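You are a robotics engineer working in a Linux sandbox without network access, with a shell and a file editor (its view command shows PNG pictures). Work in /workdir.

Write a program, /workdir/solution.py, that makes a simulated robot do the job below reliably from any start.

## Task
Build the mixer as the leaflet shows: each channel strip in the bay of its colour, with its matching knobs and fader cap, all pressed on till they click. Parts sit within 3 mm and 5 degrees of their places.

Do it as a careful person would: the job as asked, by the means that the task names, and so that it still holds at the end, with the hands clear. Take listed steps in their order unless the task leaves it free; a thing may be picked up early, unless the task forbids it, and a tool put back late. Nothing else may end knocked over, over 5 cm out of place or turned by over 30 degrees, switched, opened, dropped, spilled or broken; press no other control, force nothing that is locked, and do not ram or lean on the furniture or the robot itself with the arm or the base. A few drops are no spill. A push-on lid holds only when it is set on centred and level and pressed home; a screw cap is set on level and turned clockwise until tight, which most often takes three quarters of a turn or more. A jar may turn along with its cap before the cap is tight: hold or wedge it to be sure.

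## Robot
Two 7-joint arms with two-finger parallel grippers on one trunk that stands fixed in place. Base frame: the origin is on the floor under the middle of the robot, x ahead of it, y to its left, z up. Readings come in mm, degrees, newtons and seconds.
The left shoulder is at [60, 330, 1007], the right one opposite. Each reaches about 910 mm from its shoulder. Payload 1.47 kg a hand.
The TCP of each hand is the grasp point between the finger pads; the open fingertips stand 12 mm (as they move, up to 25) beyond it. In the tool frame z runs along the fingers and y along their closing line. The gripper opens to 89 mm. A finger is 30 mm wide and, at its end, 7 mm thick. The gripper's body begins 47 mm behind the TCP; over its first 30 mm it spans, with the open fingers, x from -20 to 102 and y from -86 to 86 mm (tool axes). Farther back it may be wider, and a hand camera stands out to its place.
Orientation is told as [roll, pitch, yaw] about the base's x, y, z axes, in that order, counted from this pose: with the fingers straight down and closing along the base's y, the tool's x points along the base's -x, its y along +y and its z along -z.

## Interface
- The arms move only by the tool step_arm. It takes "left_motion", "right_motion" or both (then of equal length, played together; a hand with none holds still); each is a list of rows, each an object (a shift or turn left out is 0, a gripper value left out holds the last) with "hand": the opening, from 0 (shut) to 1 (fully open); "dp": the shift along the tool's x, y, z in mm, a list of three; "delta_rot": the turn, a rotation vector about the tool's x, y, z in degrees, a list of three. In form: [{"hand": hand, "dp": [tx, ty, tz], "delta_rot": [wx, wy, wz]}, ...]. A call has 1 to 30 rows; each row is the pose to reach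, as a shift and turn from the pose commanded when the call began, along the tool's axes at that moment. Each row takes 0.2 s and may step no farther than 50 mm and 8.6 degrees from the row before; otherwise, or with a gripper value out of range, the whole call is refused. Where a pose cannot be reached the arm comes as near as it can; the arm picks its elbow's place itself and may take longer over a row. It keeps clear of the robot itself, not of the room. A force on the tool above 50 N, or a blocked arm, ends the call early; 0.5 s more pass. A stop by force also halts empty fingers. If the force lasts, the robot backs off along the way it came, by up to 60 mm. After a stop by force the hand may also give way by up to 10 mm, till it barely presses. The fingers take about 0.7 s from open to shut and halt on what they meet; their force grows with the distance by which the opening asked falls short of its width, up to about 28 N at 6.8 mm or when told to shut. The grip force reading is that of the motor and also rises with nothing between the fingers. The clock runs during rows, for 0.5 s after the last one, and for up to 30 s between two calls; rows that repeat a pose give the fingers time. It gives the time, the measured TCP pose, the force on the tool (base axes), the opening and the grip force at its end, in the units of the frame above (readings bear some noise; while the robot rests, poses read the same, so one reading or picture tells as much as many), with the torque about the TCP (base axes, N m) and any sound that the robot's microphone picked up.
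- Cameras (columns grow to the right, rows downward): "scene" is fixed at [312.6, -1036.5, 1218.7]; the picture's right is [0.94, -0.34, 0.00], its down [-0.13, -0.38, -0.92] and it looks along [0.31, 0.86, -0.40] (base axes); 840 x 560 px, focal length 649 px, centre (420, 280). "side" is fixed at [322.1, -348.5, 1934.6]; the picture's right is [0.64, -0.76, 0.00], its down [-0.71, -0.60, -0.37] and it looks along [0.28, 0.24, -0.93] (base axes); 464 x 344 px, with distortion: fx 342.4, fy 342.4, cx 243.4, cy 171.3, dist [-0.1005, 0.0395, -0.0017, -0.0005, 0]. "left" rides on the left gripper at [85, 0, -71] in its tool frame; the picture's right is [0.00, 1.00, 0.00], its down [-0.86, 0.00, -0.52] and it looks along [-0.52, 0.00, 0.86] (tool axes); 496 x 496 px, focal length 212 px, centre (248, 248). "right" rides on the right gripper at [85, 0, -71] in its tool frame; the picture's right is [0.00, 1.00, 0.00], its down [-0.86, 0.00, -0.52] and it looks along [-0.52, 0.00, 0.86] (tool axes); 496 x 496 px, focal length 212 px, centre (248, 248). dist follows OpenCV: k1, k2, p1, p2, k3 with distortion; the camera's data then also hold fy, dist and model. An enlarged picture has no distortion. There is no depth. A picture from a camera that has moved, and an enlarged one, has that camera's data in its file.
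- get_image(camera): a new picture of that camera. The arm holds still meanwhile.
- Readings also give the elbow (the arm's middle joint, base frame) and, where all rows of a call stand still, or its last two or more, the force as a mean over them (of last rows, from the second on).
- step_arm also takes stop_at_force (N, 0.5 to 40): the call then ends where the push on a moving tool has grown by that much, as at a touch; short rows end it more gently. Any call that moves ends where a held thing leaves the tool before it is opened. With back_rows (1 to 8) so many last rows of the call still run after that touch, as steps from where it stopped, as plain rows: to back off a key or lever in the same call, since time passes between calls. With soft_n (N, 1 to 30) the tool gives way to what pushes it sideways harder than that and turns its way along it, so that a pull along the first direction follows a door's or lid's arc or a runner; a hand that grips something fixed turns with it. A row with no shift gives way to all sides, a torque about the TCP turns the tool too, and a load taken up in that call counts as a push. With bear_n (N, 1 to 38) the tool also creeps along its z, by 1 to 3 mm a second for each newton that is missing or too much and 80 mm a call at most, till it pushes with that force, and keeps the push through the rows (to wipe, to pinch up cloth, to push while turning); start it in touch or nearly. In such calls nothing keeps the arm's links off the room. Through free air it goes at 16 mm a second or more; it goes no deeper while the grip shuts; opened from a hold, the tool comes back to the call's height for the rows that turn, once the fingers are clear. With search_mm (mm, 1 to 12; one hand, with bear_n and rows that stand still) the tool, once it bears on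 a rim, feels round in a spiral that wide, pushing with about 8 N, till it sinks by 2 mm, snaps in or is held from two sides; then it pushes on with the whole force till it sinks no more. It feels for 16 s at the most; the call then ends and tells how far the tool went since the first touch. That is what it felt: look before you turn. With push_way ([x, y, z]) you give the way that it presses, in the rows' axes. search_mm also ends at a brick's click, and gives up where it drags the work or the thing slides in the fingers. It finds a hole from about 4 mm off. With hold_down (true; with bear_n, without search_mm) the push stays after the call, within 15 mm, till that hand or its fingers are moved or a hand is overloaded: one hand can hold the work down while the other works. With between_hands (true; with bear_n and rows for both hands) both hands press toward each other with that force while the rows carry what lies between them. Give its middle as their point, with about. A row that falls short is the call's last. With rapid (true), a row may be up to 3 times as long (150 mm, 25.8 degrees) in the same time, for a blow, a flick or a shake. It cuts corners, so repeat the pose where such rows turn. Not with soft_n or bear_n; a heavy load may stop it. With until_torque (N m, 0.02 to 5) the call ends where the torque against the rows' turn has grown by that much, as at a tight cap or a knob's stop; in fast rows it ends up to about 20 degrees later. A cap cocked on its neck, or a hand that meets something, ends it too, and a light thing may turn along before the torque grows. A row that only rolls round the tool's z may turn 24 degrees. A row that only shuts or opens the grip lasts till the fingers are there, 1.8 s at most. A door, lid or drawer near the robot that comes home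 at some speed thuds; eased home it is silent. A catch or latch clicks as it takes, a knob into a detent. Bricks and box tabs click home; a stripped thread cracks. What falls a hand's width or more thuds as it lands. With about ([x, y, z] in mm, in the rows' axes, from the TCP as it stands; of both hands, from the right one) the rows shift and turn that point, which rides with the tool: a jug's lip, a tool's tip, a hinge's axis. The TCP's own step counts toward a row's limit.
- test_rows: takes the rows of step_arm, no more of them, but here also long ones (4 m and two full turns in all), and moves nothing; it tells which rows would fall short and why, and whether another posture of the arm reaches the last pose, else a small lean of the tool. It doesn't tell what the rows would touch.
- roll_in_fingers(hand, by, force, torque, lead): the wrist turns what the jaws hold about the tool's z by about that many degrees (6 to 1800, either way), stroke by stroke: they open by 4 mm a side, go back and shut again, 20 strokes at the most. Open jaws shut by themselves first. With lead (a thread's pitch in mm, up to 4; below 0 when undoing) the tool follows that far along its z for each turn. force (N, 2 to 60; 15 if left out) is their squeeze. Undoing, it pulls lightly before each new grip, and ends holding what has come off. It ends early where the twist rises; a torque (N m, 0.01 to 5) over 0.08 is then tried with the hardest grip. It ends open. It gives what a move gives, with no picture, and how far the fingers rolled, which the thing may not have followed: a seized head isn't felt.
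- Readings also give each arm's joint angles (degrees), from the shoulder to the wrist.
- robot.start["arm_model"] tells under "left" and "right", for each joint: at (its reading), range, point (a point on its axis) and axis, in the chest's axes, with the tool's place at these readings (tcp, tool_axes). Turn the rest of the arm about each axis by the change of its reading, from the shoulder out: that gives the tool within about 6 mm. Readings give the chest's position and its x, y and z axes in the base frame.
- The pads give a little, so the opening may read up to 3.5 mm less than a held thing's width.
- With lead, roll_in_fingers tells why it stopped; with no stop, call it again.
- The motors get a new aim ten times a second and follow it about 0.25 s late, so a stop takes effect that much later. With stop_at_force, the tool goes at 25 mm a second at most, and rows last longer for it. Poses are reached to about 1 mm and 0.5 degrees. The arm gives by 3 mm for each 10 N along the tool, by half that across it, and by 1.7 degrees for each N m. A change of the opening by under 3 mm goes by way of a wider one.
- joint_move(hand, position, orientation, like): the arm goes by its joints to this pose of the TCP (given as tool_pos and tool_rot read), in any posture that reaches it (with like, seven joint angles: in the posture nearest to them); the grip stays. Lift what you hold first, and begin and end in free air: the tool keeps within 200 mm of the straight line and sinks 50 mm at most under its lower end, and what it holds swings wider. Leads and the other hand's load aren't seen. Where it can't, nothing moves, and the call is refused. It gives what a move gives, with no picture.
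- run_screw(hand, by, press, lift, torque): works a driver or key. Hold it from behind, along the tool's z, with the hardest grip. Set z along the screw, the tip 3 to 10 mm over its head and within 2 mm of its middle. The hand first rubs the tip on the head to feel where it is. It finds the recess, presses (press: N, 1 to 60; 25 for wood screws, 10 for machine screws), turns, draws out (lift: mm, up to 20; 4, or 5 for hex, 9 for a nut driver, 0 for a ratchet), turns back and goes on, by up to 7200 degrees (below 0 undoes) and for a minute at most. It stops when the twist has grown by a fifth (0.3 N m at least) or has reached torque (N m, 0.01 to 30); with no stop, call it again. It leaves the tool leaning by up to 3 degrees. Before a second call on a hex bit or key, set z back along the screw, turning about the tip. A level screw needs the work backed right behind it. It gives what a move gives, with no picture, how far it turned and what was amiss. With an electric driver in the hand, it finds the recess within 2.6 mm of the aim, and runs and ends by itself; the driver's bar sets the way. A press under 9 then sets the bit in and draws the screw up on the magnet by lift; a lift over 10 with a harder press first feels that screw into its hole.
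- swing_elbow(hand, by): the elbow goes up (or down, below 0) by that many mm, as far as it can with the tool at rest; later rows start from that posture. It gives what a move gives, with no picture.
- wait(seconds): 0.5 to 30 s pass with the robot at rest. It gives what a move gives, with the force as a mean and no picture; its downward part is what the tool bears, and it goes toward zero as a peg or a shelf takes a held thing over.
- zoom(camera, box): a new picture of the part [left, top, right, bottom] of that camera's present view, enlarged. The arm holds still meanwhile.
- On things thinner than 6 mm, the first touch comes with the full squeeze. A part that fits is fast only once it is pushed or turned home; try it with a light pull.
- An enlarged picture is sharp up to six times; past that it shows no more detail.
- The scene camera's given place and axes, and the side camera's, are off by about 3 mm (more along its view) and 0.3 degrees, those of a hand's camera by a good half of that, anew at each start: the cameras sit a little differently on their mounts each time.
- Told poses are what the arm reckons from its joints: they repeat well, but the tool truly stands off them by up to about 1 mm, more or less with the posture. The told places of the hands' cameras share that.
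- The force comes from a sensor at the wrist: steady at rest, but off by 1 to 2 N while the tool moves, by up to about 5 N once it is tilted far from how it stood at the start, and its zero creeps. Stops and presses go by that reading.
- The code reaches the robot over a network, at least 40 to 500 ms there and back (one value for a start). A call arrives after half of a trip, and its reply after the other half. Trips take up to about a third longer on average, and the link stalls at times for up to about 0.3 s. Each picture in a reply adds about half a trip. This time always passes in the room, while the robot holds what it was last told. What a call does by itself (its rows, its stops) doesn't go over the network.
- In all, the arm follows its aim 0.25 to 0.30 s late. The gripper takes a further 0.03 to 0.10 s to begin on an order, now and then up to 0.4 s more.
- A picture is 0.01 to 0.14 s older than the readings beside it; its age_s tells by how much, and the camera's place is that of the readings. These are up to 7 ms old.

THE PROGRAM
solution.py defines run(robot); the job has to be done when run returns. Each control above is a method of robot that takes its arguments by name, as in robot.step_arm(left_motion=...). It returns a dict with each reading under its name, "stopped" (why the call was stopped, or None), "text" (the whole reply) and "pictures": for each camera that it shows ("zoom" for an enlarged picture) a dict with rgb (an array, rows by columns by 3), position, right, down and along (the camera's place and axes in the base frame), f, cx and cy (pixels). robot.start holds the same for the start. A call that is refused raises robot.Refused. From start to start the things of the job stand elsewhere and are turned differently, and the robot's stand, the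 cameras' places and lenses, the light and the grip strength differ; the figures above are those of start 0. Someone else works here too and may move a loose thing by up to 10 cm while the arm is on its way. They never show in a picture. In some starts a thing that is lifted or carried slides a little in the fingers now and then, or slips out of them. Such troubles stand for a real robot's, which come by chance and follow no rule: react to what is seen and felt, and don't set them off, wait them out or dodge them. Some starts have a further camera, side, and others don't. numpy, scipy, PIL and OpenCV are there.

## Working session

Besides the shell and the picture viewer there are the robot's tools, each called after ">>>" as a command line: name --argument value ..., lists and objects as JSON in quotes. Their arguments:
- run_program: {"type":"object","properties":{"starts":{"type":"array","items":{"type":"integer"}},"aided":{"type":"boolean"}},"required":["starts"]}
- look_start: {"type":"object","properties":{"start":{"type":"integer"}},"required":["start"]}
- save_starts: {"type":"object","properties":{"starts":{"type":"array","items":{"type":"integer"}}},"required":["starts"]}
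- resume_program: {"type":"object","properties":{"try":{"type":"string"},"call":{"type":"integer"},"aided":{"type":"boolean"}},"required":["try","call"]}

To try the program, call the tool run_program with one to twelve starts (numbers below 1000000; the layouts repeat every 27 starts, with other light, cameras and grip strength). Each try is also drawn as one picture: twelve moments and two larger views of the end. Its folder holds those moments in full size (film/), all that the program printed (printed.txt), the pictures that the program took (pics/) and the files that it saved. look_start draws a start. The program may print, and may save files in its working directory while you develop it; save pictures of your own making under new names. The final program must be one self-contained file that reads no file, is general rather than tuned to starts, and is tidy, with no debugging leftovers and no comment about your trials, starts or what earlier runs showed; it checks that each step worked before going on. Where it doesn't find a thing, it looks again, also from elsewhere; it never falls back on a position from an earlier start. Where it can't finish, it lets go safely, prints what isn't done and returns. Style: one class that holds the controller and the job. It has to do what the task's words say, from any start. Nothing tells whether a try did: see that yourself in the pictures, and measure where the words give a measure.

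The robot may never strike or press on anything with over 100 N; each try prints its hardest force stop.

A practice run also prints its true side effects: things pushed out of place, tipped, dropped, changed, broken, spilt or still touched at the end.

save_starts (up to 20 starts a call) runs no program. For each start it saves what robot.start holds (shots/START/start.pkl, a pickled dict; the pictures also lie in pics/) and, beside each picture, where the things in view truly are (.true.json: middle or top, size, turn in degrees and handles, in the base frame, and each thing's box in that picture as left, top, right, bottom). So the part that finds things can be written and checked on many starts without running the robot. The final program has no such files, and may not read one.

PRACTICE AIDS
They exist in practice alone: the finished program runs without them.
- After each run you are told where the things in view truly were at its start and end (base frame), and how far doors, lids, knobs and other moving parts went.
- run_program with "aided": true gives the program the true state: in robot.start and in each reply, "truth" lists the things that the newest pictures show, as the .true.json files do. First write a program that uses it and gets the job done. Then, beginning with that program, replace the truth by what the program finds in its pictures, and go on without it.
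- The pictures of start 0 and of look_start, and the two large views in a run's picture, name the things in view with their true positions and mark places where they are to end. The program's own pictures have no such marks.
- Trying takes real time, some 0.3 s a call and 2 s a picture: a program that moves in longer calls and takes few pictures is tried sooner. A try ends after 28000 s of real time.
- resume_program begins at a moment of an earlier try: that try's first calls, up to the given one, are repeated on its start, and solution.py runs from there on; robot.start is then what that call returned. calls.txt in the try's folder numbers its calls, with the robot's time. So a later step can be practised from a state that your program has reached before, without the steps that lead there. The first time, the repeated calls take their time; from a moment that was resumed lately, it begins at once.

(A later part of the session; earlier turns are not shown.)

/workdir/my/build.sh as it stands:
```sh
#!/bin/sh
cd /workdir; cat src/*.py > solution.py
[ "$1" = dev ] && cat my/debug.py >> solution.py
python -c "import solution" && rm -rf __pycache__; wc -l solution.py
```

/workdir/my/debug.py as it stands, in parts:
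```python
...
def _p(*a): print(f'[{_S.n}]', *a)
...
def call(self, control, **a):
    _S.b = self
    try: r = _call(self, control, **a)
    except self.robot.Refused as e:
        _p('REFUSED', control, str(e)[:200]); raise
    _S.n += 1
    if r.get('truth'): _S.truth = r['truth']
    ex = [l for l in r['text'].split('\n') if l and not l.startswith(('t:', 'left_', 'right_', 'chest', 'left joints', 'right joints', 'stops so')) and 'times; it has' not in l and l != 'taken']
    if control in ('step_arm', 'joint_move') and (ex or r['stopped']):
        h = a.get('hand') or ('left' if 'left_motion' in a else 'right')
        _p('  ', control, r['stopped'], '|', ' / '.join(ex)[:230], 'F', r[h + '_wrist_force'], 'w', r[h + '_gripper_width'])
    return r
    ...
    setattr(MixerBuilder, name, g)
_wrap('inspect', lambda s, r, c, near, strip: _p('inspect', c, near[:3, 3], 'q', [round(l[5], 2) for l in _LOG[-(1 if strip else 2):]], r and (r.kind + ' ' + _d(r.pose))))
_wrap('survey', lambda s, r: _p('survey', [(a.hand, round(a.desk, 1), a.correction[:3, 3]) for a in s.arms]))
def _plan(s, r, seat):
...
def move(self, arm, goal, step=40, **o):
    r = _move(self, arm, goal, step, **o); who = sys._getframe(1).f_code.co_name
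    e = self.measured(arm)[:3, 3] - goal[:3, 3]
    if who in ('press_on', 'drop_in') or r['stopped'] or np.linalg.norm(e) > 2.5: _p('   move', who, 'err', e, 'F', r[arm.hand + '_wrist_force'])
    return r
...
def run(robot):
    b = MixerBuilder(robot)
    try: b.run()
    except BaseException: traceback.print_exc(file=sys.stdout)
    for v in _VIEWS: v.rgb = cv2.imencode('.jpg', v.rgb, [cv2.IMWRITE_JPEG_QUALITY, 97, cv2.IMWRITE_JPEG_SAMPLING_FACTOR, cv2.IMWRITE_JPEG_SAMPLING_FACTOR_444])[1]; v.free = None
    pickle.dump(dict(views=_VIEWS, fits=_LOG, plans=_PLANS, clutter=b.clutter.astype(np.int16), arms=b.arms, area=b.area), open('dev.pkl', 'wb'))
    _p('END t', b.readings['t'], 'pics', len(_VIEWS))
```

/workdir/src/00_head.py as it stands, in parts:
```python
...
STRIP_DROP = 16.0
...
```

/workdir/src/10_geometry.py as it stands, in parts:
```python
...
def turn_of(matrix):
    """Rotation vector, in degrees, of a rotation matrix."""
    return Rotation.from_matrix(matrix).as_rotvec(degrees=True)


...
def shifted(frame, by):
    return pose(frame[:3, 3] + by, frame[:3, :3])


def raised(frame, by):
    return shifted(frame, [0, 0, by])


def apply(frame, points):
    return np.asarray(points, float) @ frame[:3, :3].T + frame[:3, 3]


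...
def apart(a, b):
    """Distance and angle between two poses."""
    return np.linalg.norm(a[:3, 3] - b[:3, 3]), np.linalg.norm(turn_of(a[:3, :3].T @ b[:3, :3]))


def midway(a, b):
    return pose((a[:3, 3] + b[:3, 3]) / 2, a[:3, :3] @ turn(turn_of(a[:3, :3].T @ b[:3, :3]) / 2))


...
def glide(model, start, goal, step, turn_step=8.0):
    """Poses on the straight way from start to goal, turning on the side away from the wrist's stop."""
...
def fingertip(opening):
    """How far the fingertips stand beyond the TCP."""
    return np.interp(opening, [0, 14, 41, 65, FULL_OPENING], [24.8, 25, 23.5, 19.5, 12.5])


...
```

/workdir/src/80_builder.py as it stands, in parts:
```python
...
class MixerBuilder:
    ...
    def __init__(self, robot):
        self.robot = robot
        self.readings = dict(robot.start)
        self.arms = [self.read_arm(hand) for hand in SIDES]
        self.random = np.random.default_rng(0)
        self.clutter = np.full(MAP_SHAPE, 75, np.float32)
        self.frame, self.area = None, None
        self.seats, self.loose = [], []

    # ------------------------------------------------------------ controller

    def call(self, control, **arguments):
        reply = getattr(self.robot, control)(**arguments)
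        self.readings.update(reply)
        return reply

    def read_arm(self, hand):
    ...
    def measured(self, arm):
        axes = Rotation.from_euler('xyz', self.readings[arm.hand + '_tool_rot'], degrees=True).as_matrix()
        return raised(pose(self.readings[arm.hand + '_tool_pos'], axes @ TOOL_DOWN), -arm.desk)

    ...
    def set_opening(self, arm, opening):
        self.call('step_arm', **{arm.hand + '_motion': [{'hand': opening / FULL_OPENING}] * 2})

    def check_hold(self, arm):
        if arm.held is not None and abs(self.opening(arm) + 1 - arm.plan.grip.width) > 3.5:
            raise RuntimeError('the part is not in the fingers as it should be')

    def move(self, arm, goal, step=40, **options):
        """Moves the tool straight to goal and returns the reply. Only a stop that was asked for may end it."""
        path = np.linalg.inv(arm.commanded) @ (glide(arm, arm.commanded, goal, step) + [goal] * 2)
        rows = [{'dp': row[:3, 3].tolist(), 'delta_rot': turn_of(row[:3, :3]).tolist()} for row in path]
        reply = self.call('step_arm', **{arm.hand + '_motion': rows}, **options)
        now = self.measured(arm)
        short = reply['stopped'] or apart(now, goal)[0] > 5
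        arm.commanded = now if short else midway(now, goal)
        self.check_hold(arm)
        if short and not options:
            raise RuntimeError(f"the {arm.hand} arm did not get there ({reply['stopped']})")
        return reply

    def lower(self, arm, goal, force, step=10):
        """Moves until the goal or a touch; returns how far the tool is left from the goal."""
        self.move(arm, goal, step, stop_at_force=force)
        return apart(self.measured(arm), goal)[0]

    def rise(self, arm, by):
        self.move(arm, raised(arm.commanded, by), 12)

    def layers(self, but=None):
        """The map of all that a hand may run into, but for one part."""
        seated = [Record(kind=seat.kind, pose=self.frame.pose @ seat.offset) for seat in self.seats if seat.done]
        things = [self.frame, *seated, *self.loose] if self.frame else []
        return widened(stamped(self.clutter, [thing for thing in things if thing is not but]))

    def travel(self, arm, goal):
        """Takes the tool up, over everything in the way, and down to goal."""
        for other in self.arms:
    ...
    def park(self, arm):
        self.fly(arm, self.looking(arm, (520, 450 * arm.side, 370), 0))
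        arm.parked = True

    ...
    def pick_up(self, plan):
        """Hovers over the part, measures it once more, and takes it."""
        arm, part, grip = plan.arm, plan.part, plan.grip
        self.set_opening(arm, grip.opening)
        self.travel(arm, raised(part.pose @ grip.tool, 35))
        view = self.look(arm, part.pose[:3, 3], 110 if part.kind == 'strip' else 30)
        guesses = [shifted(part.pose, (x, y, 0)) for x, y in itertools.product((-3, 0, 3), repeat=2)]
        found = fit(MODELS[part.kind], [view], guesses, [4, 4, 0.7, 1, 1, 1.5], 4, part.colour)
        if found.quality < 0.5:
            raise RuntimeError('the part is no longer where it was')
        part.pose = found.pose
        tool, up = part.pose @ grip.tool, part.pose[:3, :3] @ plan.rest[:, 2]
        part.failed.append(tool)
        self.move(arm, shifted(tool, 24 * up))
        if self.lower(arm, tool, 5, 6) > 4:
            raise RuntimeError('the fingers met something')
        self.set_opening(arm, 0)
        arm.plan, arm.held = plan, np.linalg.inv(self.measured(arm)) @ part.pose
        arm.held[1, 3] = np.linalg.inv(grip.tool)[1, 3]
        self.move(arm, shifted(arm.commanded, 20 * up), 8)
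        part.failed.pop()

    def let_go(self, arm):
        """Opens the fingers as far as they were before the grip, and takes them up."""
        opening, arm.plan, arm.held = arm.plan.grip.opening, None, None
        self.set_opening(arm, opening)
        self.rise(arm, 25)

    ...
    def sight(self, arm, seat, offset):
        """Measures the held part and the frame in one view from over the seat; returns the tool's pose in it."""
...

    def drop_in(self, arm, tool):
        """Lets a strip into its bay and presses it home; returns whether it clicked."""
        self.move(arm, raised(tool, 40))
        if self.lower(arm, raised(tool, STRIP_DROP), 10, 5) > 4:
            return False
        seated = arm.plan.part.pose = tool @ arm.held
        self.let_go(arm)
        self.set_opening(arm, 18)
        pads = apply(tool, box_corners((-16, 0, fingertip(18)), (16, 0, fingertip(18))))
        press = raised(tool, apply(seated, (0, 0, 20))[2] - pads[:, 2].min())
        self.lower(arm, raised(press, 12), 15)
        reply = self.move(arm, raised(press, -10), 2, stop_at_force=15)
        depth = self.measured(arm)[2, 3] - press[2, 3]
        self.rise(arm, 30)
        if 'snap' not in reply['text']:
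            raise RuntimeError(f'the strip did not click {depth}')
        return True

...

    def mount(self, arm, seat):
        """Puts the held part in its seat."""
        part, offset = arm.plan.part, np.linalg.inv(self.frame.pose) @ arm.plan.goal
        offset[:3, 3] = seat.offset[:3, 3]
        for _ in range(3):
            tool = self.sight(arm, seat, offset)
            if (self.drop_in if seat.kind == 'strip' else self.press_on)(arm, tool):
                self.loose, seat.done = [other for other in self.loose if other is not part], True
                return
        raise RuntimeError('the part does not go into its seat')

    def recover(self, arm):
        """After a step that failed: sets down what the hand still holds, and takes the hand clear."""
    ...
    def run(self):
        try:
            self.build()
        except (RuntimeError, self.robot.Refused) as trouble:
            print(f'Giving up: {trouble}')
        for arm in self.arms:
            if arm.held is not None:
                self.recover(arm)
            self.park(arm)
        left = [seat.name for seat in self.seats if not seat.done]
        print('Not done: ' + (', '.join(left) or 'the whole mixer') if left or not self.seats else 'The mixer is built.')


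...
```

>>> run_program --starts '[0]' --aided true

```text
start 0: the program ran to its end; ended at 569 s after 355 calls; force stops 0; side effects: strip yellow is still touched; picture: runs/012_start0/film.png
truly, at the start (base frame, mm): channel strip middle [629.0, 207.0, 793.0], turned -91.0 degrees; mixer knob middle [503.0, -516.0, 768.0], turned 104.0 degrees; mixer knob middle [606.0, -62.0, 768.0], turned -47.0 degrees; fader cap middle [662.0, -409.0, 774.0], turned 37.0 degrees; channel strip middle [652.0, 479.0, 789.0], turned 47.0 degrees; mixer knob middle [684.0, -323.0, 776.0], turned -26.0 degrees; mixer knob middle [759.0, -465.0, 768.0], turned 16.0 degrees; fader cap middle [665.0, -629.0, 766.0], turned -114.0 degrees; channel strip middle [628.0, 144.0, 793.0], turned -91.0 degrees; mixer knob middle [586.0, -449.0, 776.0], turned -137.0 degrees; mixer knob middle [529.0, -95.0, 768.0], turned -107.0 degrees; fader cap middle [611.0, -399.0, 774.0], turned 25.0 degrees; channel strip middle [632.0, 333.0, 793.0], turned -91.0 degrees; mixer knob middle [535.0, -445.0, 768.0], turned -86.0 degrees; mixer knob middle [580.0, -219.0, 768.0], turned 140.0 degrees; fader cap middle [658.0, -257.0, 774.0], turned -122.0 degrees
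truly, at the end (base frame, mm): channel strip middle [591.0, 240.0, 793.0], turned -99.0 degrees; mixer knob middle [503.0, -516.0, 768.0], turned 104.0 degrees; fader cap middle [662.0, -409.0, 774.0], turned 37.0 degrees; channel strip middle [592.0, 59.0, 878.0], turned 16.0 degrees; mixer knob middle [684.0, -323.0, 776.0], turned -26.0 degrees; mixer knob middle [759.0, -465.0, 768.0], turned 16.0 degrees; fader cap middle [665.0, -629.0, 766.0], turned -114.0 degrees; channel strip middle [638.0, -29.0, 804.0], turned -60.0 degrees; mixer knob middle [586.0, -449.0, 776.0], turned -137.0 degrees; mixer knob middle [529.0, -95.0, 768.0], turned -107.0 degrees; fader cap middle [611.0, -399.0, 774.0], turned 25.0 degrees; channel strip middle [612.0, 364.0, 793.0], turned -100.0 degrees; mixer knob middle [535.0, -445.0, 768.0], turned -86.0 degrees; mixer knob middle [580.0, -219.0, 768.0], turned 140.0 degrees; fader cap middle [658.0, -257.0, 774.0], turned -122.0 degrees; channel strip middle [602.0, 302.0, 793.0], turned -100.0 degrees
getting clear: something is in the way
[347]    step_arm stopped in row 3 (left hand): the force on the tool changed by as much as was asked; the commanded pose now lies on the row's line, as far along as the tool got | stopped in row 3 (left hand): the force on the tool changed by as much as was asked; the commanded pose now lies on the row's line, as far along as the tool got F [2.0, -1.5, 5.5] w 40.8
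[347]    move lower err [ 7.8  1.9 25. ] F [2.0, -1.5, 5.5]
  while getting clear: something is in the way
Giving up: the left arm did not get there (None)
[350]    step_arm stopped in row 2 (left hand): the force on the tool changed by as much as was asked; the commanded pose now lies on the row's line, as far along as the tool got | stopped in row 2 (left hand): the force on the tool changed by as much as was asked; the commanded pose now lies on the row's line, as far along as the tool got F [3.0, -1.9, 5.3] w 40.8
[350]    move lower err [ 6.  -2.8 24.9] F [3.0, -1.9, 5.3]
  while getting clear: something is in the way
[352]    step_arm stopped in row 2 (left hand): the force on the tool changed by as much as was asked; the commanded pose now lies on the row's line, as far along as the tool got | stopped in row 2 (left hand): the force on the tool changed by as much as was asked; the commanded pose now lies on the row's line, as far along as the tool got F [1.2, -0.4, 6.0] w 40.8
[352]    move lower err [ 9.6  2.2 24.3] F [1.2, -0.4, 6.0]
  while getting clear: something is in the way
[354]    move lower err [ 7.2  4.1 17.2] F [-2.1, 6.4, 21.4]
  while getting clear: something is in the way
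Traceback (most recent call last):
  File "solution.py", line 1377, in run
    try: b.run()
         ~~~~~^^
  File "solution.py", line 1312, in run
    self.park(arm)
    ~~~~~~~~~^^^^^
  File "solution.py", line 960, in park
    self.fly(arm, self.looking(arm, (520, 450 * arm.side, 370), 0))
    ~~~~~~~~^^^^^^^^^^^^^^^^^^^^^^^^^^^^^^^^^^^^^^^^^^^^^^^^^^^^^^^
  File "solution.py", line 975, in fly
    self.move(arm, raised(arm.commanded, height - arm.commanded[2, 3]), 25)
    ~~~~~~~~~^^^^^^^^^^^^^^^^^^^^^^^^^^^^^^^^^^^^^^^^^^^^^^^^^^^^^^^^^^^^^^
  File "solution.py", line 1370, in move
    r = _move(self, arm, goal, step, **o); who = sys._getframe(1).f_code.co_name
  File "solution.py", line 935, in move
    raise RuntimeError(f"the {arm.hand} arm did not get there ({reply['stopped']})")
RuntimeError: the left arm did not get there (None)
[355] END t 569.3 pics 95
```

```bash
cd /workdir && sed -i "s/ex = \[l for l in r\['text'\].split('\\\\n') if l and not l.startswith(('t:',/ex = [l for l in r['text'].split('\\\\n') if l and l != r['stopped'] and not l.startswith(('t:',/; s/_p('  ', control, r\['stopped'\], '|'/_p('  ', control, (r['stopped'] or '').replace('the force on the tool changed by as much as was asked; the commanded pose now lies on the row\\\\'s line, as far along as the tool got', 'TOUCH'), '|'/" my/debug.py; grep -n "ex = \|TOUCH" my/debug.py | cut -c1-150; sed 's/the force on the tool changed by.*tool got/TOUCH/' runs/012_start0/printed.txt | cut -c1-190 | head -75
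```

```text
18:    ex = [l for l in r['text'].split('\n') if l and l != r['stopped'] and not l.startswith(('t:', 'left_', 'right_', 'chest', 'left joints', 'right
21:        _p('  ', control, (r['stopped'] or '').replace('the force on the tool changed by as much as was asked; the commanded pose now lies on the r
[40] survey [('left', np.float64(760.4), array([-0.4, -1.8,  4.8])), ('right', np.float64(759.7), array([-0.2,  0.9, -1. ]))]
[40]    fit find_frame q0.86 s62 d [-62.9 -96.7   0.2] [-0.1  0.2 81.9] at [732.7 -51.6  40.7]
[46] inspect red [630.5 206.8  24. ] q [np.float64(0.73)] strip [630.4 206.1  24.1] [ 0.  -0.1 -1.4]
[52] inspect yellow [653.2 472.8  24. ] q [np.float64(0.81)] strip [652.4 477.3  20.3] [  3.8   3.4 136.9]
[58] inspect green [628.1 140.7  24. ] q [np.float64(0.7)] strip [628.6 143.   24.5] [ 0.   0.2 -1.5]
[64] inspect blue [634.8 332.6  24. ] q [np.float64(0.72)] strip [633.3 332.3  24.6] [ 0.1  0.1 -1.4]
[70] inspect white [631.6 268.   24. ] q [np.float64(0.68)] strip [631.9 269.4  24.3] [ 0.1 -0.  -1.4]
[78] inspect red [ 662.7 -411.    14. ] q [np.float64(0.51), np.float64(0.85)] cap [ 662.1 -410.7   14.6] [ -0.   -0.1 127.1]
[84] inspect red [ 507.2 -515.2   14. ] q [np.float64(0.93), np.float64(0.44)] knob [ 503.4 -517.6    8.2] [   0.2    0.  -165.7]
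[90] inspect red [607.  -63.4  14. ] q [np.float64(0.92), np.float64(0.45)] knob [606.3 -64.    8.4] [-0.1  0.  42.7]
[96] inspect yellow [ 665.9 -625.7   14. ] q [np.float64(0.5), np.float64(0.84)] cap [ 665.7 -630.3    6.7] [ -0.9   0.  -24.2]
[102] inspect yellow [ 685.2 -325.4   14. ] q [np.float64(0.92), np.float64(0.44)] knob [ 684.2 -324.8   16.5] [-0.   0.1 63.4]
[108] inspect yellow [ 758.6 -463.9   14. ] q [np.float64(0.94), np.float64(0.43)] knob [ 759.5 -466.3    7.9] [ -0.1   0.1 106.4]
[114] inspect green [ 611.3 -401.4   14. ] q [np.float64(0.49), np.float64(0.85)] cap [ 611.3 -400.7   14.6] [  0.7   0.  114.7]
[120] inspect green [ 585.8 -453.3   14. ] q [np.float64(0.92), np.float64(0.44)] knob [ 586.3 -450.6   16.6] [  0.1  -0.3 -46.8]
[126] inspect green [531.4 -97.1  14. ] q [np.float64(0.88), np.float64(0.44)] knob [529.6 -97.3   8. ] [ -0.3  -0.3 -17.1]
[132] inspect blue [ 536.5 -444.8   14. ] q [np.float64(0.63), np.float64(0.34)] knob [ 536.2 -446.7    7.8] [-21.1  81.1 -11.8]
[138] inspect blue [ 582.6 -221.    14. ] q [np.float64(0.91), np.float64(0.43)] knob [ 580.6 -221.1    8.3] [  -0.     0.  -129.7]
[144] inspect blue [ 658.7 -259.9   14. ] q [np.float64(0.45), np.float64(0.82)] cap [ 658.3 -258.8   14.5] [ -0.5   0.1 147.7]
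[150] inspect white [ 682.9 -581.8   14. ] q [np.float64(0.77), np.float64(0.38)] knob [ 683.1 -585.6    8.4] [-1.2  0.3 61. ]
[156] inspect white [ 510.4 -275.7   14. ] q [np.float64(0.78), np.float64(0.37)] knob [ 509.8 -274.5    8.3] [  0.2   0.4 -58. ]
[162] inspect white [ 546.9 -560.8   14. ] q [np.float64(0.34), np.float64(0.64)] cap [ 545.9 -562.8    6.5] [ -0.9  -0.2 119.1]
[162] PLAN green strip t 255.2 right [628.6 143.   24.5] h-1 t30 open 53 sw 0 -> SEAT h-0 t30 cost 1.8
[167]    fit pick_up q0.88 s38 d [-0.5 -0.6 -0.4] [-0. -0.  0.] at [628.1 142.4  24.1]
[175]    fit measure_held q0.77 s21 d [ 0.5 -1.5 -0.6] [ 0.1 -0.  -0.5] at [740.7 -53.1  81. ]
[175]    fit measure_held q0.75 s20 d [-0.4 -1.3  1.4] [  0.5 -19.5  -0.6] at [740.8 -53.   81.2]
[175]    fit sight q0.88 s54 d [-0.  -0.1 -0.2] [ 0.  -0.1 -0. ] at [732.7 -51.7  40.5]
[177]    move drop_in err [-0.   0.  -0.1] F [-0.2, -0.1, -1.9]
[183]    step_arm None | heard: snap F [-4.0, -2.2, 12.0] w 18.8
[183]    move drop_in err [ 0.7  0.8 11.2] F [-4.0, -2.2, 12.0]
green strip: the right arm did not get there (None)
[193] inspect green [740.2 -51.8  23.5] q [np.float64(0.79)] strip [741.3 -51.   24.9] [ 1.   0.1 -0. ]
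[193] PLAN green strip t 310.2 right [741.3 -51.   24.9] h-0 t30 open 53 sw 0 -> SEAT h-0 t30 cost 15.0
[199]    fit pick_up q0.79 s31 d [-0.8 -0.6 -0.5] [-0.5  0.3  0.1] at [740.5 -51.6  24.4]
green strip: the part is not in the fingers as it should be
  while getting clear: the right arm did not get there (None)
[205]    joint_move stopped (right hand): the held thing left the tool; the commanded pose is now the measured one | stopped (right hand): the held thing left the tool; the commanded pose is
  while getting clear: the part is not in the fingers as it should be
[215] inspect green [636.4   0.2  24.4] q [np.float64(0.1)] None
[236] inspect green [643.8 -40.7  24. ] q [np.float64(0.41)] None
[267] inspect green [644.3  -6.2  24. ] q [np.float64(0.21)] None
[288] inspect green [641.8 -47.9  24. ] q [np.float64(0.26)] None
[319] inspect green [643.5  -9.9  24. ] q [np.float64(0.35)] None
[319] PLAN green strip t 504.8 None
[319] PLAN yellow strip t 504.8 left [652.4 477.3  20.3] h137 t27 open 53 sw 0 -> SEAT h-0 t30 cost 2.6
[323]    fit pick_up q0.10 s-23 d [4.4 4.3 0.2] [ 0.1 -0.  -0.8] at [656.8 481.6  20.4]
yellow strip: the part is no longer where it was
[330] inspect yellow [652.4 477.3  20.3] q [np.float64(0.78)] strip [645.5 496.4  20.7] [  5.6   3.2 139.4]
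[330] PLAN yellow strip t 524.9 left [645.5 496.4  20.7] h-41 t33 open 53 sw 0 -> [594.2  84.6   0. ] cost 6.4
[334]    fit pick_up q0.91 s39 d [-0.5 -0.4 -0.4] [0.2 0.1 0. ] at [645.  496.   20.3]
[341]    step_arm stopped in row 4 (left hand): TOUCH F [0.4, -0.3, 0.1] w 40.8
[341]    move lower err [ 0.5  1.2 43.1] F [0.4, -0.3, 0.1]
yellow strip: something is in the way
[343]    step_arm stopped in row 3 (left hand): TOUCH F [2.5, -1.9, 4.5] w 40.8
[343]    move lower err [10.1  1.9 26.2] F [2.5, -1.9, 4.5]
  while getting clear: something is in the way
[345]    step_arm stopped in row 2 (left hand): TOUCH F [3.2, -2.0, 4.8] w 40.8
[345]    move lower err [11.8  3.9 27.8] F [3.2, -2.0, 4.8]
  while getting clear: something is in the way
[347]    step_arm stopped in row 3 (left hand): TOUCH F [2.0, -1.5, 5.5] w 40.8
[347]    move lower err [ 7.8  1.9 25. ] F [2.0, -1.5, 5.5]
  while getting clear: something is in the way
Giving up: the left arm did not get there (None)
[350]    step_arm stopped in row 2 (left hand): TOUCH F [3.0, -1.9, 5.3] w 40.8
[350]    move lower err [ 6.  -2.8 24.9] F [3.0, -1.9, 5.3]
  while getting clear: something is in the way
[352]    step_arm stopped in row 2 (left hand): TOUCH F [1.2, -0.4, 6.0] w 40.8
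[352]    move lower err [ 9.6  2.2 24.3] F [1.2, -0.4, 6.0]
  while getting clear: something is in the way
[354]    move lower err [ 7.2  4.1 17.2] F [-2.1, 6.4, 21.4]
  while getting clear: something is in the way
Traceback (most recent call last):
  File "solution.py", line 1377, in run
    try: b.run()
         ~~~~~^^
```

```bash
cd /workdir && sed -n 17,32p runs/008_start0/printed.txt | cut -c1-150; sed -n 30,44p runs/009_start0/printed.txt | cut -c1-150; sed -n 176,186p runs/012_start0/calls.txt
```

```text
19 open t 35.6 p [729.4, 34.4, 834.9] r [-0.2, 35.5, 179.9] F [-0.3, 0.1, 0.3] w 48.4 0.1 q [19.5, 43.7, 6.9, 87.3, -50.8, 23.6, 65.9]
fit [736.91  34.35 808.3 ] [ 1.72 -4.22  0.92] sd [0.46 0.09 0.55 1.43 0.71 0.11] [0.43]
23 STOP stopped in row 1 (left hand): the force on the tool changed by as much as was asked; the commanded pose now lies on the row's line, as far alo
23 TEXT ['heard: snap', "stopped in row 1 (left hand): the force on the tool changed by as much as was asked; the commanded pose now lies on the row's
23 touch t 41.2 p [733.8, 33.4, 834.6] r [-0.3, 35.3, 179.9] F [0.0, 0.2, 0.7] w 18.4 0.0 q [19.6, 44.6, 6.9, 85.9, -49.5, 24.1, 64.5]
height [-0.21 -0.16  1.83]
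24 press t 42.5 p [733.8, 33.3, 834.6] r [-0.2, 35.4, 179.9] F [0.2, 0.3, 2.2] w 18.4 0.1 q [19.6, 44.6, 6.8, 85.9, -49.6, 24.0, 64.6]
25 press t 43.9 p [733.8, 33.3, 834.5] r [-0.2, 35.4, 179.9] F [-0.5, 0.7, 3.8] w 18.4 0.1 q [19.7, 44.6, 6.7, 85.9, -49.7, 23.9, 64.7]
26 press t 45.3 p [733.8, 33.3, 834.5] r [-0.2, 35.5, 179.9] F [-1.1, 1.2, 5.0] w 18.4 0.1 q [19.7, 44.6, 6.7, 86.0, -49.7, 23.9, 64.7]
27 press t 46.8 p [733.8, 33.3, 834.5] r [-0.2, 35.5, 179.9] F [-1.8, 1.5, 6.1] w 18.4 0.1 q [19.7, 44.6, 6.7, 86.0, -49.7, 23.9, 64.8]
28 press t 48.2 p [733.8, 33.2, 834.4] r [-0.2, 35.5, 179.9] F [-2.5, 1.7, 7.3] w 18.4 0.2 q [19.8, 44.6, 6.6, 85.9, -49.8, 23.8, 64.8]
29 press t 49.6 p [733.8, 33.1, 834.4] r [-0.3, 35.6, 179.9] F [-3.1, 2.0, 8.4] w 18.8 0.9 q [19.8, 44.6, 6.6, 85.9, -49.8, 23.8, 64.9]
30 press t 51.1 p [733.8, 33.0, 834.4] r [-0.3, 35.6, 179.9] F [-3.8, 2.3, 9.7] w 18.8 1.2 q [19.8, 44.7, 6.5, 85.9, -49.8, 23.8, 64.9]
31 press t 52.5 p [733.9, 32.9, 834.3] r [-0.3, 35.6, 179.9] F [-4.5, 2.8, 11.1] w 18.8 0.7 q [19.9, 44.7, 6.5, 85.9, -49.9, 23.8, 65.0]
fit [740.75  33.61 804.24] [0.02 0.66 0.41] sd [0.43 0.06 0.28 0.76 0.66 0.09] [0.2]
  err [ 0.2  -0.82  0.19] [ 0.08  0.1  -0.14]
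[-0.53 -0.17  1.2 ] [0.4, -0.6, -0.6]
[-0.43 -0.17  0.5 ] [0.5, -0.5, -0.5]
[-0.13  0.23 -0.9 ] [1.3, 0.6, 0.6]
[-0.13  0.33 -3.  ] [1.3, 0.2, -0.8]
[-0.23  0.13 -3.5 ] [1.9, 1.4, 0.1]
[ 0.27  0.23 -6.4 ] [0.7, 0.4, -0.4]
[ 0.07  0.33 -7.4 ] [0.4, 0.0, -0.5]
[-0.03  0.33 -8.8 ] [0.9, 0.5, -0.4]
[ 0.37  0.13 -9.6 ] [0.4, 0.0, 0.1]
[ 0.47  0.23 -9.8 ] [0.0, -0.4, 1.9]
49 TEXT ['heard: snap']
[  0.17   0.43 -10.9 ] [0.6, 0.8, 2.1]
176 280.3 s step_arm
177 281.7 s step_arm
178 284.0 s step_arm
179 285.4 s step_arm
180 287.2 s step_arm
181 288.8 s step_arm
182 290.6 s step_arm
183 294.3 s step_arm
184 296.1 s step_arm
185 297.9 s step_arm
186 300.2 s joint_move
```

View /workdir/runs/012_start0/film.png

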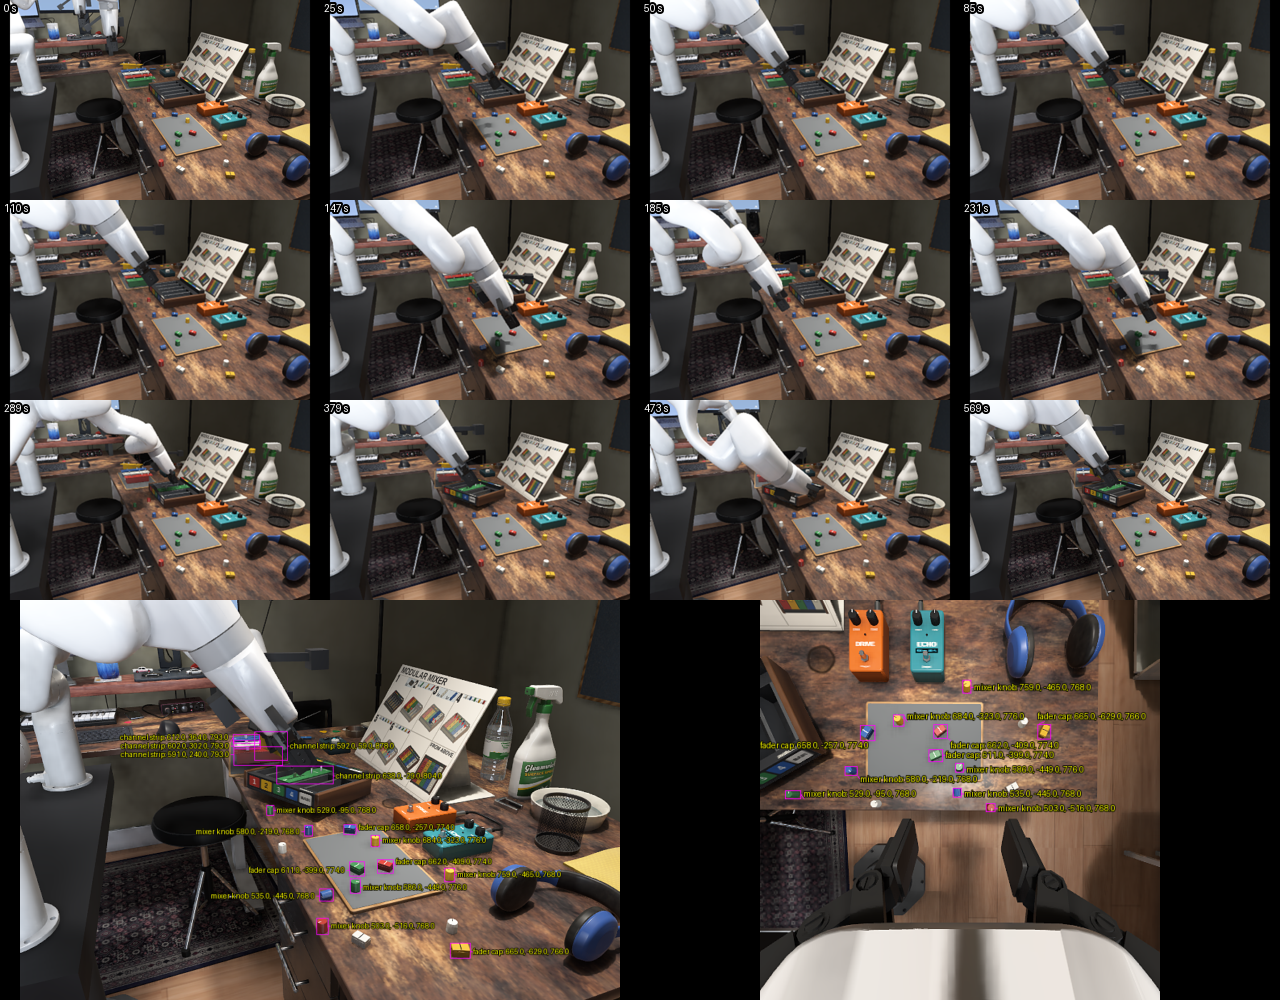

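```bash
cd /workdir
python - <<'E'
p='/workdir/src/80_builder.py'; s=open(p).read()
def rep(a,b):
    global s
    assert s.count(a)==1,a
    s=s.replace(a,b)
rep("""        self.seats, self.loose = [], []
""","""        self.seats, self.loose = [], []
        self.clicked = False
""")
rep("""        self.readings.update(reply)
""","""        self.readings.update(reply)
        self.clicked |= 'snap' in reply['text']
""")
a=s.index("    def move(self"); b=s.index("    def layers(")
s=s[:a]+'''    def move(self, arm, goal, step=40, **options):
        """Moves the tool straight to goal; returns whether it went all the way. Without options it has to."""
        path = np.linalg.inv(arm.commanded) @ (glide(arm, arm.commanded, goal, step) + [goal] * 2)
        rows = [{'dp': row[:3, 3].tolist(), 'delta_rot': turn_of(row[:3, :3]).tolist()} for row in path]
        stopped = self.call('step_arm', **{arm.hand + '_motion': rows}, **options)['stopped']
        now = self.measured(arm)
        there = apart(now, goal)[0] < 4
        if stopped or not (there or options):
            arm.commanded = now
        else:
            arm.commanded = midway(now, goal) if there else goal
        self.check_hold(arm)
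        if not options and (stopped or apart(now, goal)[0] > 15):
            raise RuntimeError(f'the {arm.hand} arm did not get there')
        return not stopped

    def lower(self, arm, goal, force, step=10):
        """Moves until the goal or a touch; returns how far the tool is left from the goal."""
        self.move(arm, goal, step, stop_at_force=force)
        return apart(self.measured(arm), goal)[0]

    def rise(self, arm, by):
        self.move(arm, raised(self.measured(arm), by), 12)

    def lift(self, arm, way):
        """Lifts the held part with a light pull; returns whether it came along freely."""
        return self.move(arm, shifted(self.measured(arm), way), 8, stop_at_force=5)

'''+s[b:]
rep("""        self.move(arm, shifted(arm.commanded, 20 * up), 8)
""","""        if not self.lift(arm, 20 * up):
            self.let_go(arm)
            raise RuntimeError('the part is stuck')
""")
a=s.index("    def drop_in(self"); b=s.index("    def mount(")
s=s[:a]+'''    def press(self, arm, home, force):
        """Presses down toward a tool pose; returns how far above it the tool is left."""
        self.move(arm, raised(home, -force), 2, stop_at_force=force)
        return self.measured(arm)[2, 3] - home[2, 3]

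    def drop_in(self, arm, tool):
        """Lets a strip into its bay and presses it home with the fingertips; returns whether it went in."""
        self.move(arm, raised(tool, 40))
        if self.lower(arm, raised(tool, STRIP_DROP), 8, 5) > 4:
            self.lift(arm, (0, 0, 25))
            return False
        seated = arm.plan.part.pose = tool @ arm.held
        self.let_go(arm)
        self.set_opening(arm, 18)
        tips = apply(tool, [(-16, 0, fingertip(18)), (16, 0, fingertip(18))])
        home = raised(tool, apply(seated, (0, 0, 20))[2] - tips[:, 2].min())
        heights = []
        for along, force in ((0, 8), (40, 15), (-35, 15)):
            if not self.clicked:
                over = shifted(home, along * seated[:3, 0])
                self.lower(arm, raised(over, 18), 8)
                heights.append(self.press(arm, over, force))
                self.rise(arm, 25)
        if not self.clicked and max(heights) > 3:
            raise RuntimeError('the strip does not go home')
        return True

    def press_on(self, arm, tool):
        """Presses a knob or cap onto its shaft, feeling for it if need be; returns whether it is fast."""
        self.move(arm, raised(tool, 15), 8)
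        self.move(arm, raised(tool, 14))
        if self.press(arm, tool, 7) > 6 and not self.clicked:
            self.move(arm, arm.commanded, bear_n=10, search_mm=3, push_way=(-arm.commanded[2, :3]).tolist())
        elif not self.clicked:
            self.press(arm, tool, 18)
        if not self.clicked and self.lift(arm, (0, 0, 25)):
            return False
        self.let_go(arm)
        return True

'''+s[b:]
rep("""            tool = self.sight(arm, seat, offset)
""","""            tool, self.clicked = self.sight(arm, seat, offset), False
""")
rep("""        for arm in self.arms:
            if arm.held is not None:
                self.recover(arm)
            self.park(arm)
""","""        for arm in self.arms:
            try:
                self.park(arm)
            except (RuntimeError, self.robot.Refused):
                self.recover(arm)
""")
open(p,'w').write(s)
p='/workdir/my/debug.py'; s=open(p).read()
rep("if who in ('press_on', 'drop_in') or r['stopped'] or np.linalg.norm(e) > 2.5: _p('   move', who, 'err', e, 'F', r[arm.hand + '_wrist_force'])",
    "if who in ('press_on', 'press') or not r or np.linalg.norm(e) > 2.5: _p('   move', who, 'err', e, 'F', self.readings[arm.hand + '_wrist_force'])")
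rep("[round(l[5], 2) for","[float(round(l[5], 2)) for")
rep("(a.hand, round(a.desk, 1),","(a.hand, float(round(a.desk, 1)),")
rep("    _p('END t'","    _p('END', 'OK' if b.seats and all(s.done for s in b.seats) else 'INCOMPLETE', 't'")
open(p,'w').write(s)
E
my/build.sh dev
```

```text
1402 solution.py
```

>>> run_program --starts '[0]' --aided true

```text
start 0: the program ran to its end; ended at 812 s after 490 calls; force stops 0; side effects: knob red is still touched; picture: runs/013_start0/film.png
truly, at the start (base frame, mm): channel strip middle [629.0, 207.0, 793.0], turned -91.0 degrees; mixer knob middle [503.0, -516.0, 768.0], turned 104.0 degrees; mixer knob middle [606.0, -62.0, 768.0], turned -47.0 degrees; fader cap middle [662.0, -409.0, 774.0], turned 37.0 degrees; channel strip middle [652.0, 479.0, 789.0], turned 47.0 degrees; mixer knob middle [684.0, -323.0, 776.0], turned -26.0 degrees; mixer knob middle [759.0, -465.0, 768.0], turned 16.0 degrees; fader cap middle [665.0, -629.0, 766.0], turned -114.0 degrees; channel strip middle [628.0, 144.0, 793.0], turned -91.0 degrees; mixer knob middle [586.0, -449.0, 776.0], turned -137.0 degrees; mixer knob middle [529.0, -95.0, 768.0], turned -107.0 degrees; fader cap middle [611.0, -399.0, 774.0], turned 25.0 degrees; channel strip middle [632.0, 333.0, 793.0], turned -91.0 degrees; mixer knob middle [535.0, -445.0, 768.0], turned -86.0 degrees; mixer knob middle [580.0, -219.0, 768.0], turned 140.0 degrees; fader cap middle [658.0, -257.0, 774.0], turned -122.0 degrees
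truly, at the end (base frame, mm): channel strip middle [740.0, 34.0, 793.0], turned -90.0 degrees; mixer knob middle [483.0, -451.0, 1001.0], turned -163.0 degrees; mixer knob middle [798.0, 34.0, 815.0], turned -88.0 degrees; fader cap middle [662.0, -409.0, 774.0], turned 37.0 degrees; channel strip middle [740.0, -8.0, 793.0], turned -90.0 degrees; mixer knob middle [686.0, -374.0, 776.0], turned -32.0 degrees; mixer knob middle [798.0, -8.0, 815.0], turned -92.0 degrees; fader cap middle [665.0, -629.0, 766.0], turned -114.0 degrees; channel strip middle [740.0, -50.0, 793.0], turned -90.0 degrees; mixer knob middle [798.0, -50.0, 815.0], turned -92.0 degrees; mixer knob middle [529.0, -95.0, 768.0], turned -107.0 degrees; fader cap middle [611.0, -399.0, 774.0], turned 25.0 degrees; channel strip middle [740.0, -92.0, 793.0], turned -90.0 degrees; mixer knob middle [535.0, -445.0, 768.0], turned -86.0 degrees; mixer knob middle [798.0, -92.0, 815.0], turned -88.0 degrees; fader cap middle [658.0, -257.0, 774.0], turned -122.0 degrees
 4.7] F [0.4, 0.2, 5.2]
[419] PLAN red front knob t 714.8 right [ 503.4 -517.6    8.5] h-91 t45 open 28 sw 0 -> SEAT h75 t45 cost 1.7
[424]    fit pick_up q0.90 s28 d [ 0.5 -0.5  0.1] [0.  0.5 0. ] at [ 503.9 -518.1    8.5]
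[430] REFUSED joint_move it found no way there; nothing moved
[431] REFUSED joint_move it found no way there; nothing moved
[432] REFUSED joint_move it found no way there; nothing moved
[432] REFUSED joint_move it found no way there; nothing moved
[433] REFUSED joint_move it found no way there; nothing moved
[434] REFUSED joint_move it found no way there; nothing moved
[436]    step_arm  | right hand out of reach, approached as far as the arm can: row 1 (row 1: the arm is stretched; short by 12.0 mm and 4.0 degrees) F [-0.3, -0.3, -0.2] w 15.2
red front knob: the right arm did not get there
[437] REFUSED joint_move it found no way there; nothing moved
[438] REFUSED joint_move it found no way there; nothing moved
[438] REFUSED joint_move it found no way there; nothing moved
[439] REFUSED joint_move it found no way there; nothing moved
[440]    step_arm  | right hand out of reach, approached as far as the arm can: row 3 (row 3: joint 7 at its end (1 is at the shoulder); short by 6.0 mm and 4.0 degrees) F [-0.1, 0.0, -0.3] w 15.2
[440]    move swing err [ 6.  -0.2 -0.5] F [-0.1, 0.0, -0.3]
[441]    step_arm  | right hand out of reach, approached as far as the arm can: row 1 (row 1: joint 7 at its end (1 is at the shoulder); short by 4.0 mm and 1.0 degrees) F [-0.1, 0.2, -0.3] w 15.2
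[441]    move lower err [ 5.3  0.3 57.2] F [-0.1, 0.2, -0.3]
  while getting clear: something is in the way
  while getting clear: the right arm did not get there
[443]    step_arm  | right hand out of reach, approached as far as the arm can: row 1 (row 1: joint 7 at its end (1 is at the shoulder); short by 16.0 mm and 5.0 degrees) F [-0.3, 0.0, -0.5] w 15.2
  while getting clear: the right arm did not get there
[457] REFUSED joint_move it found no way there; nothing moved
[460] inspect red [ 503.9 -518.1    8.5] q [0.11, 0.16] None
[471]    step_arm  | right hand out of reach, approached as far as the arm can: row 1 (row 1: the arm is stretched; short by 38.0 mm and 1.0 degrees) F [-0.5, 0.2, 0.0] w 15.2
Giving up: the right arm did not get there
Not done: red front knob, yellow front knob, green front knob, blue front knob, white front knob, red fader cap, yellow fader cap, green fader cap, blue fader cap, white fader cap
[479] END INCOMPLETE t 811.4 pics 82
```

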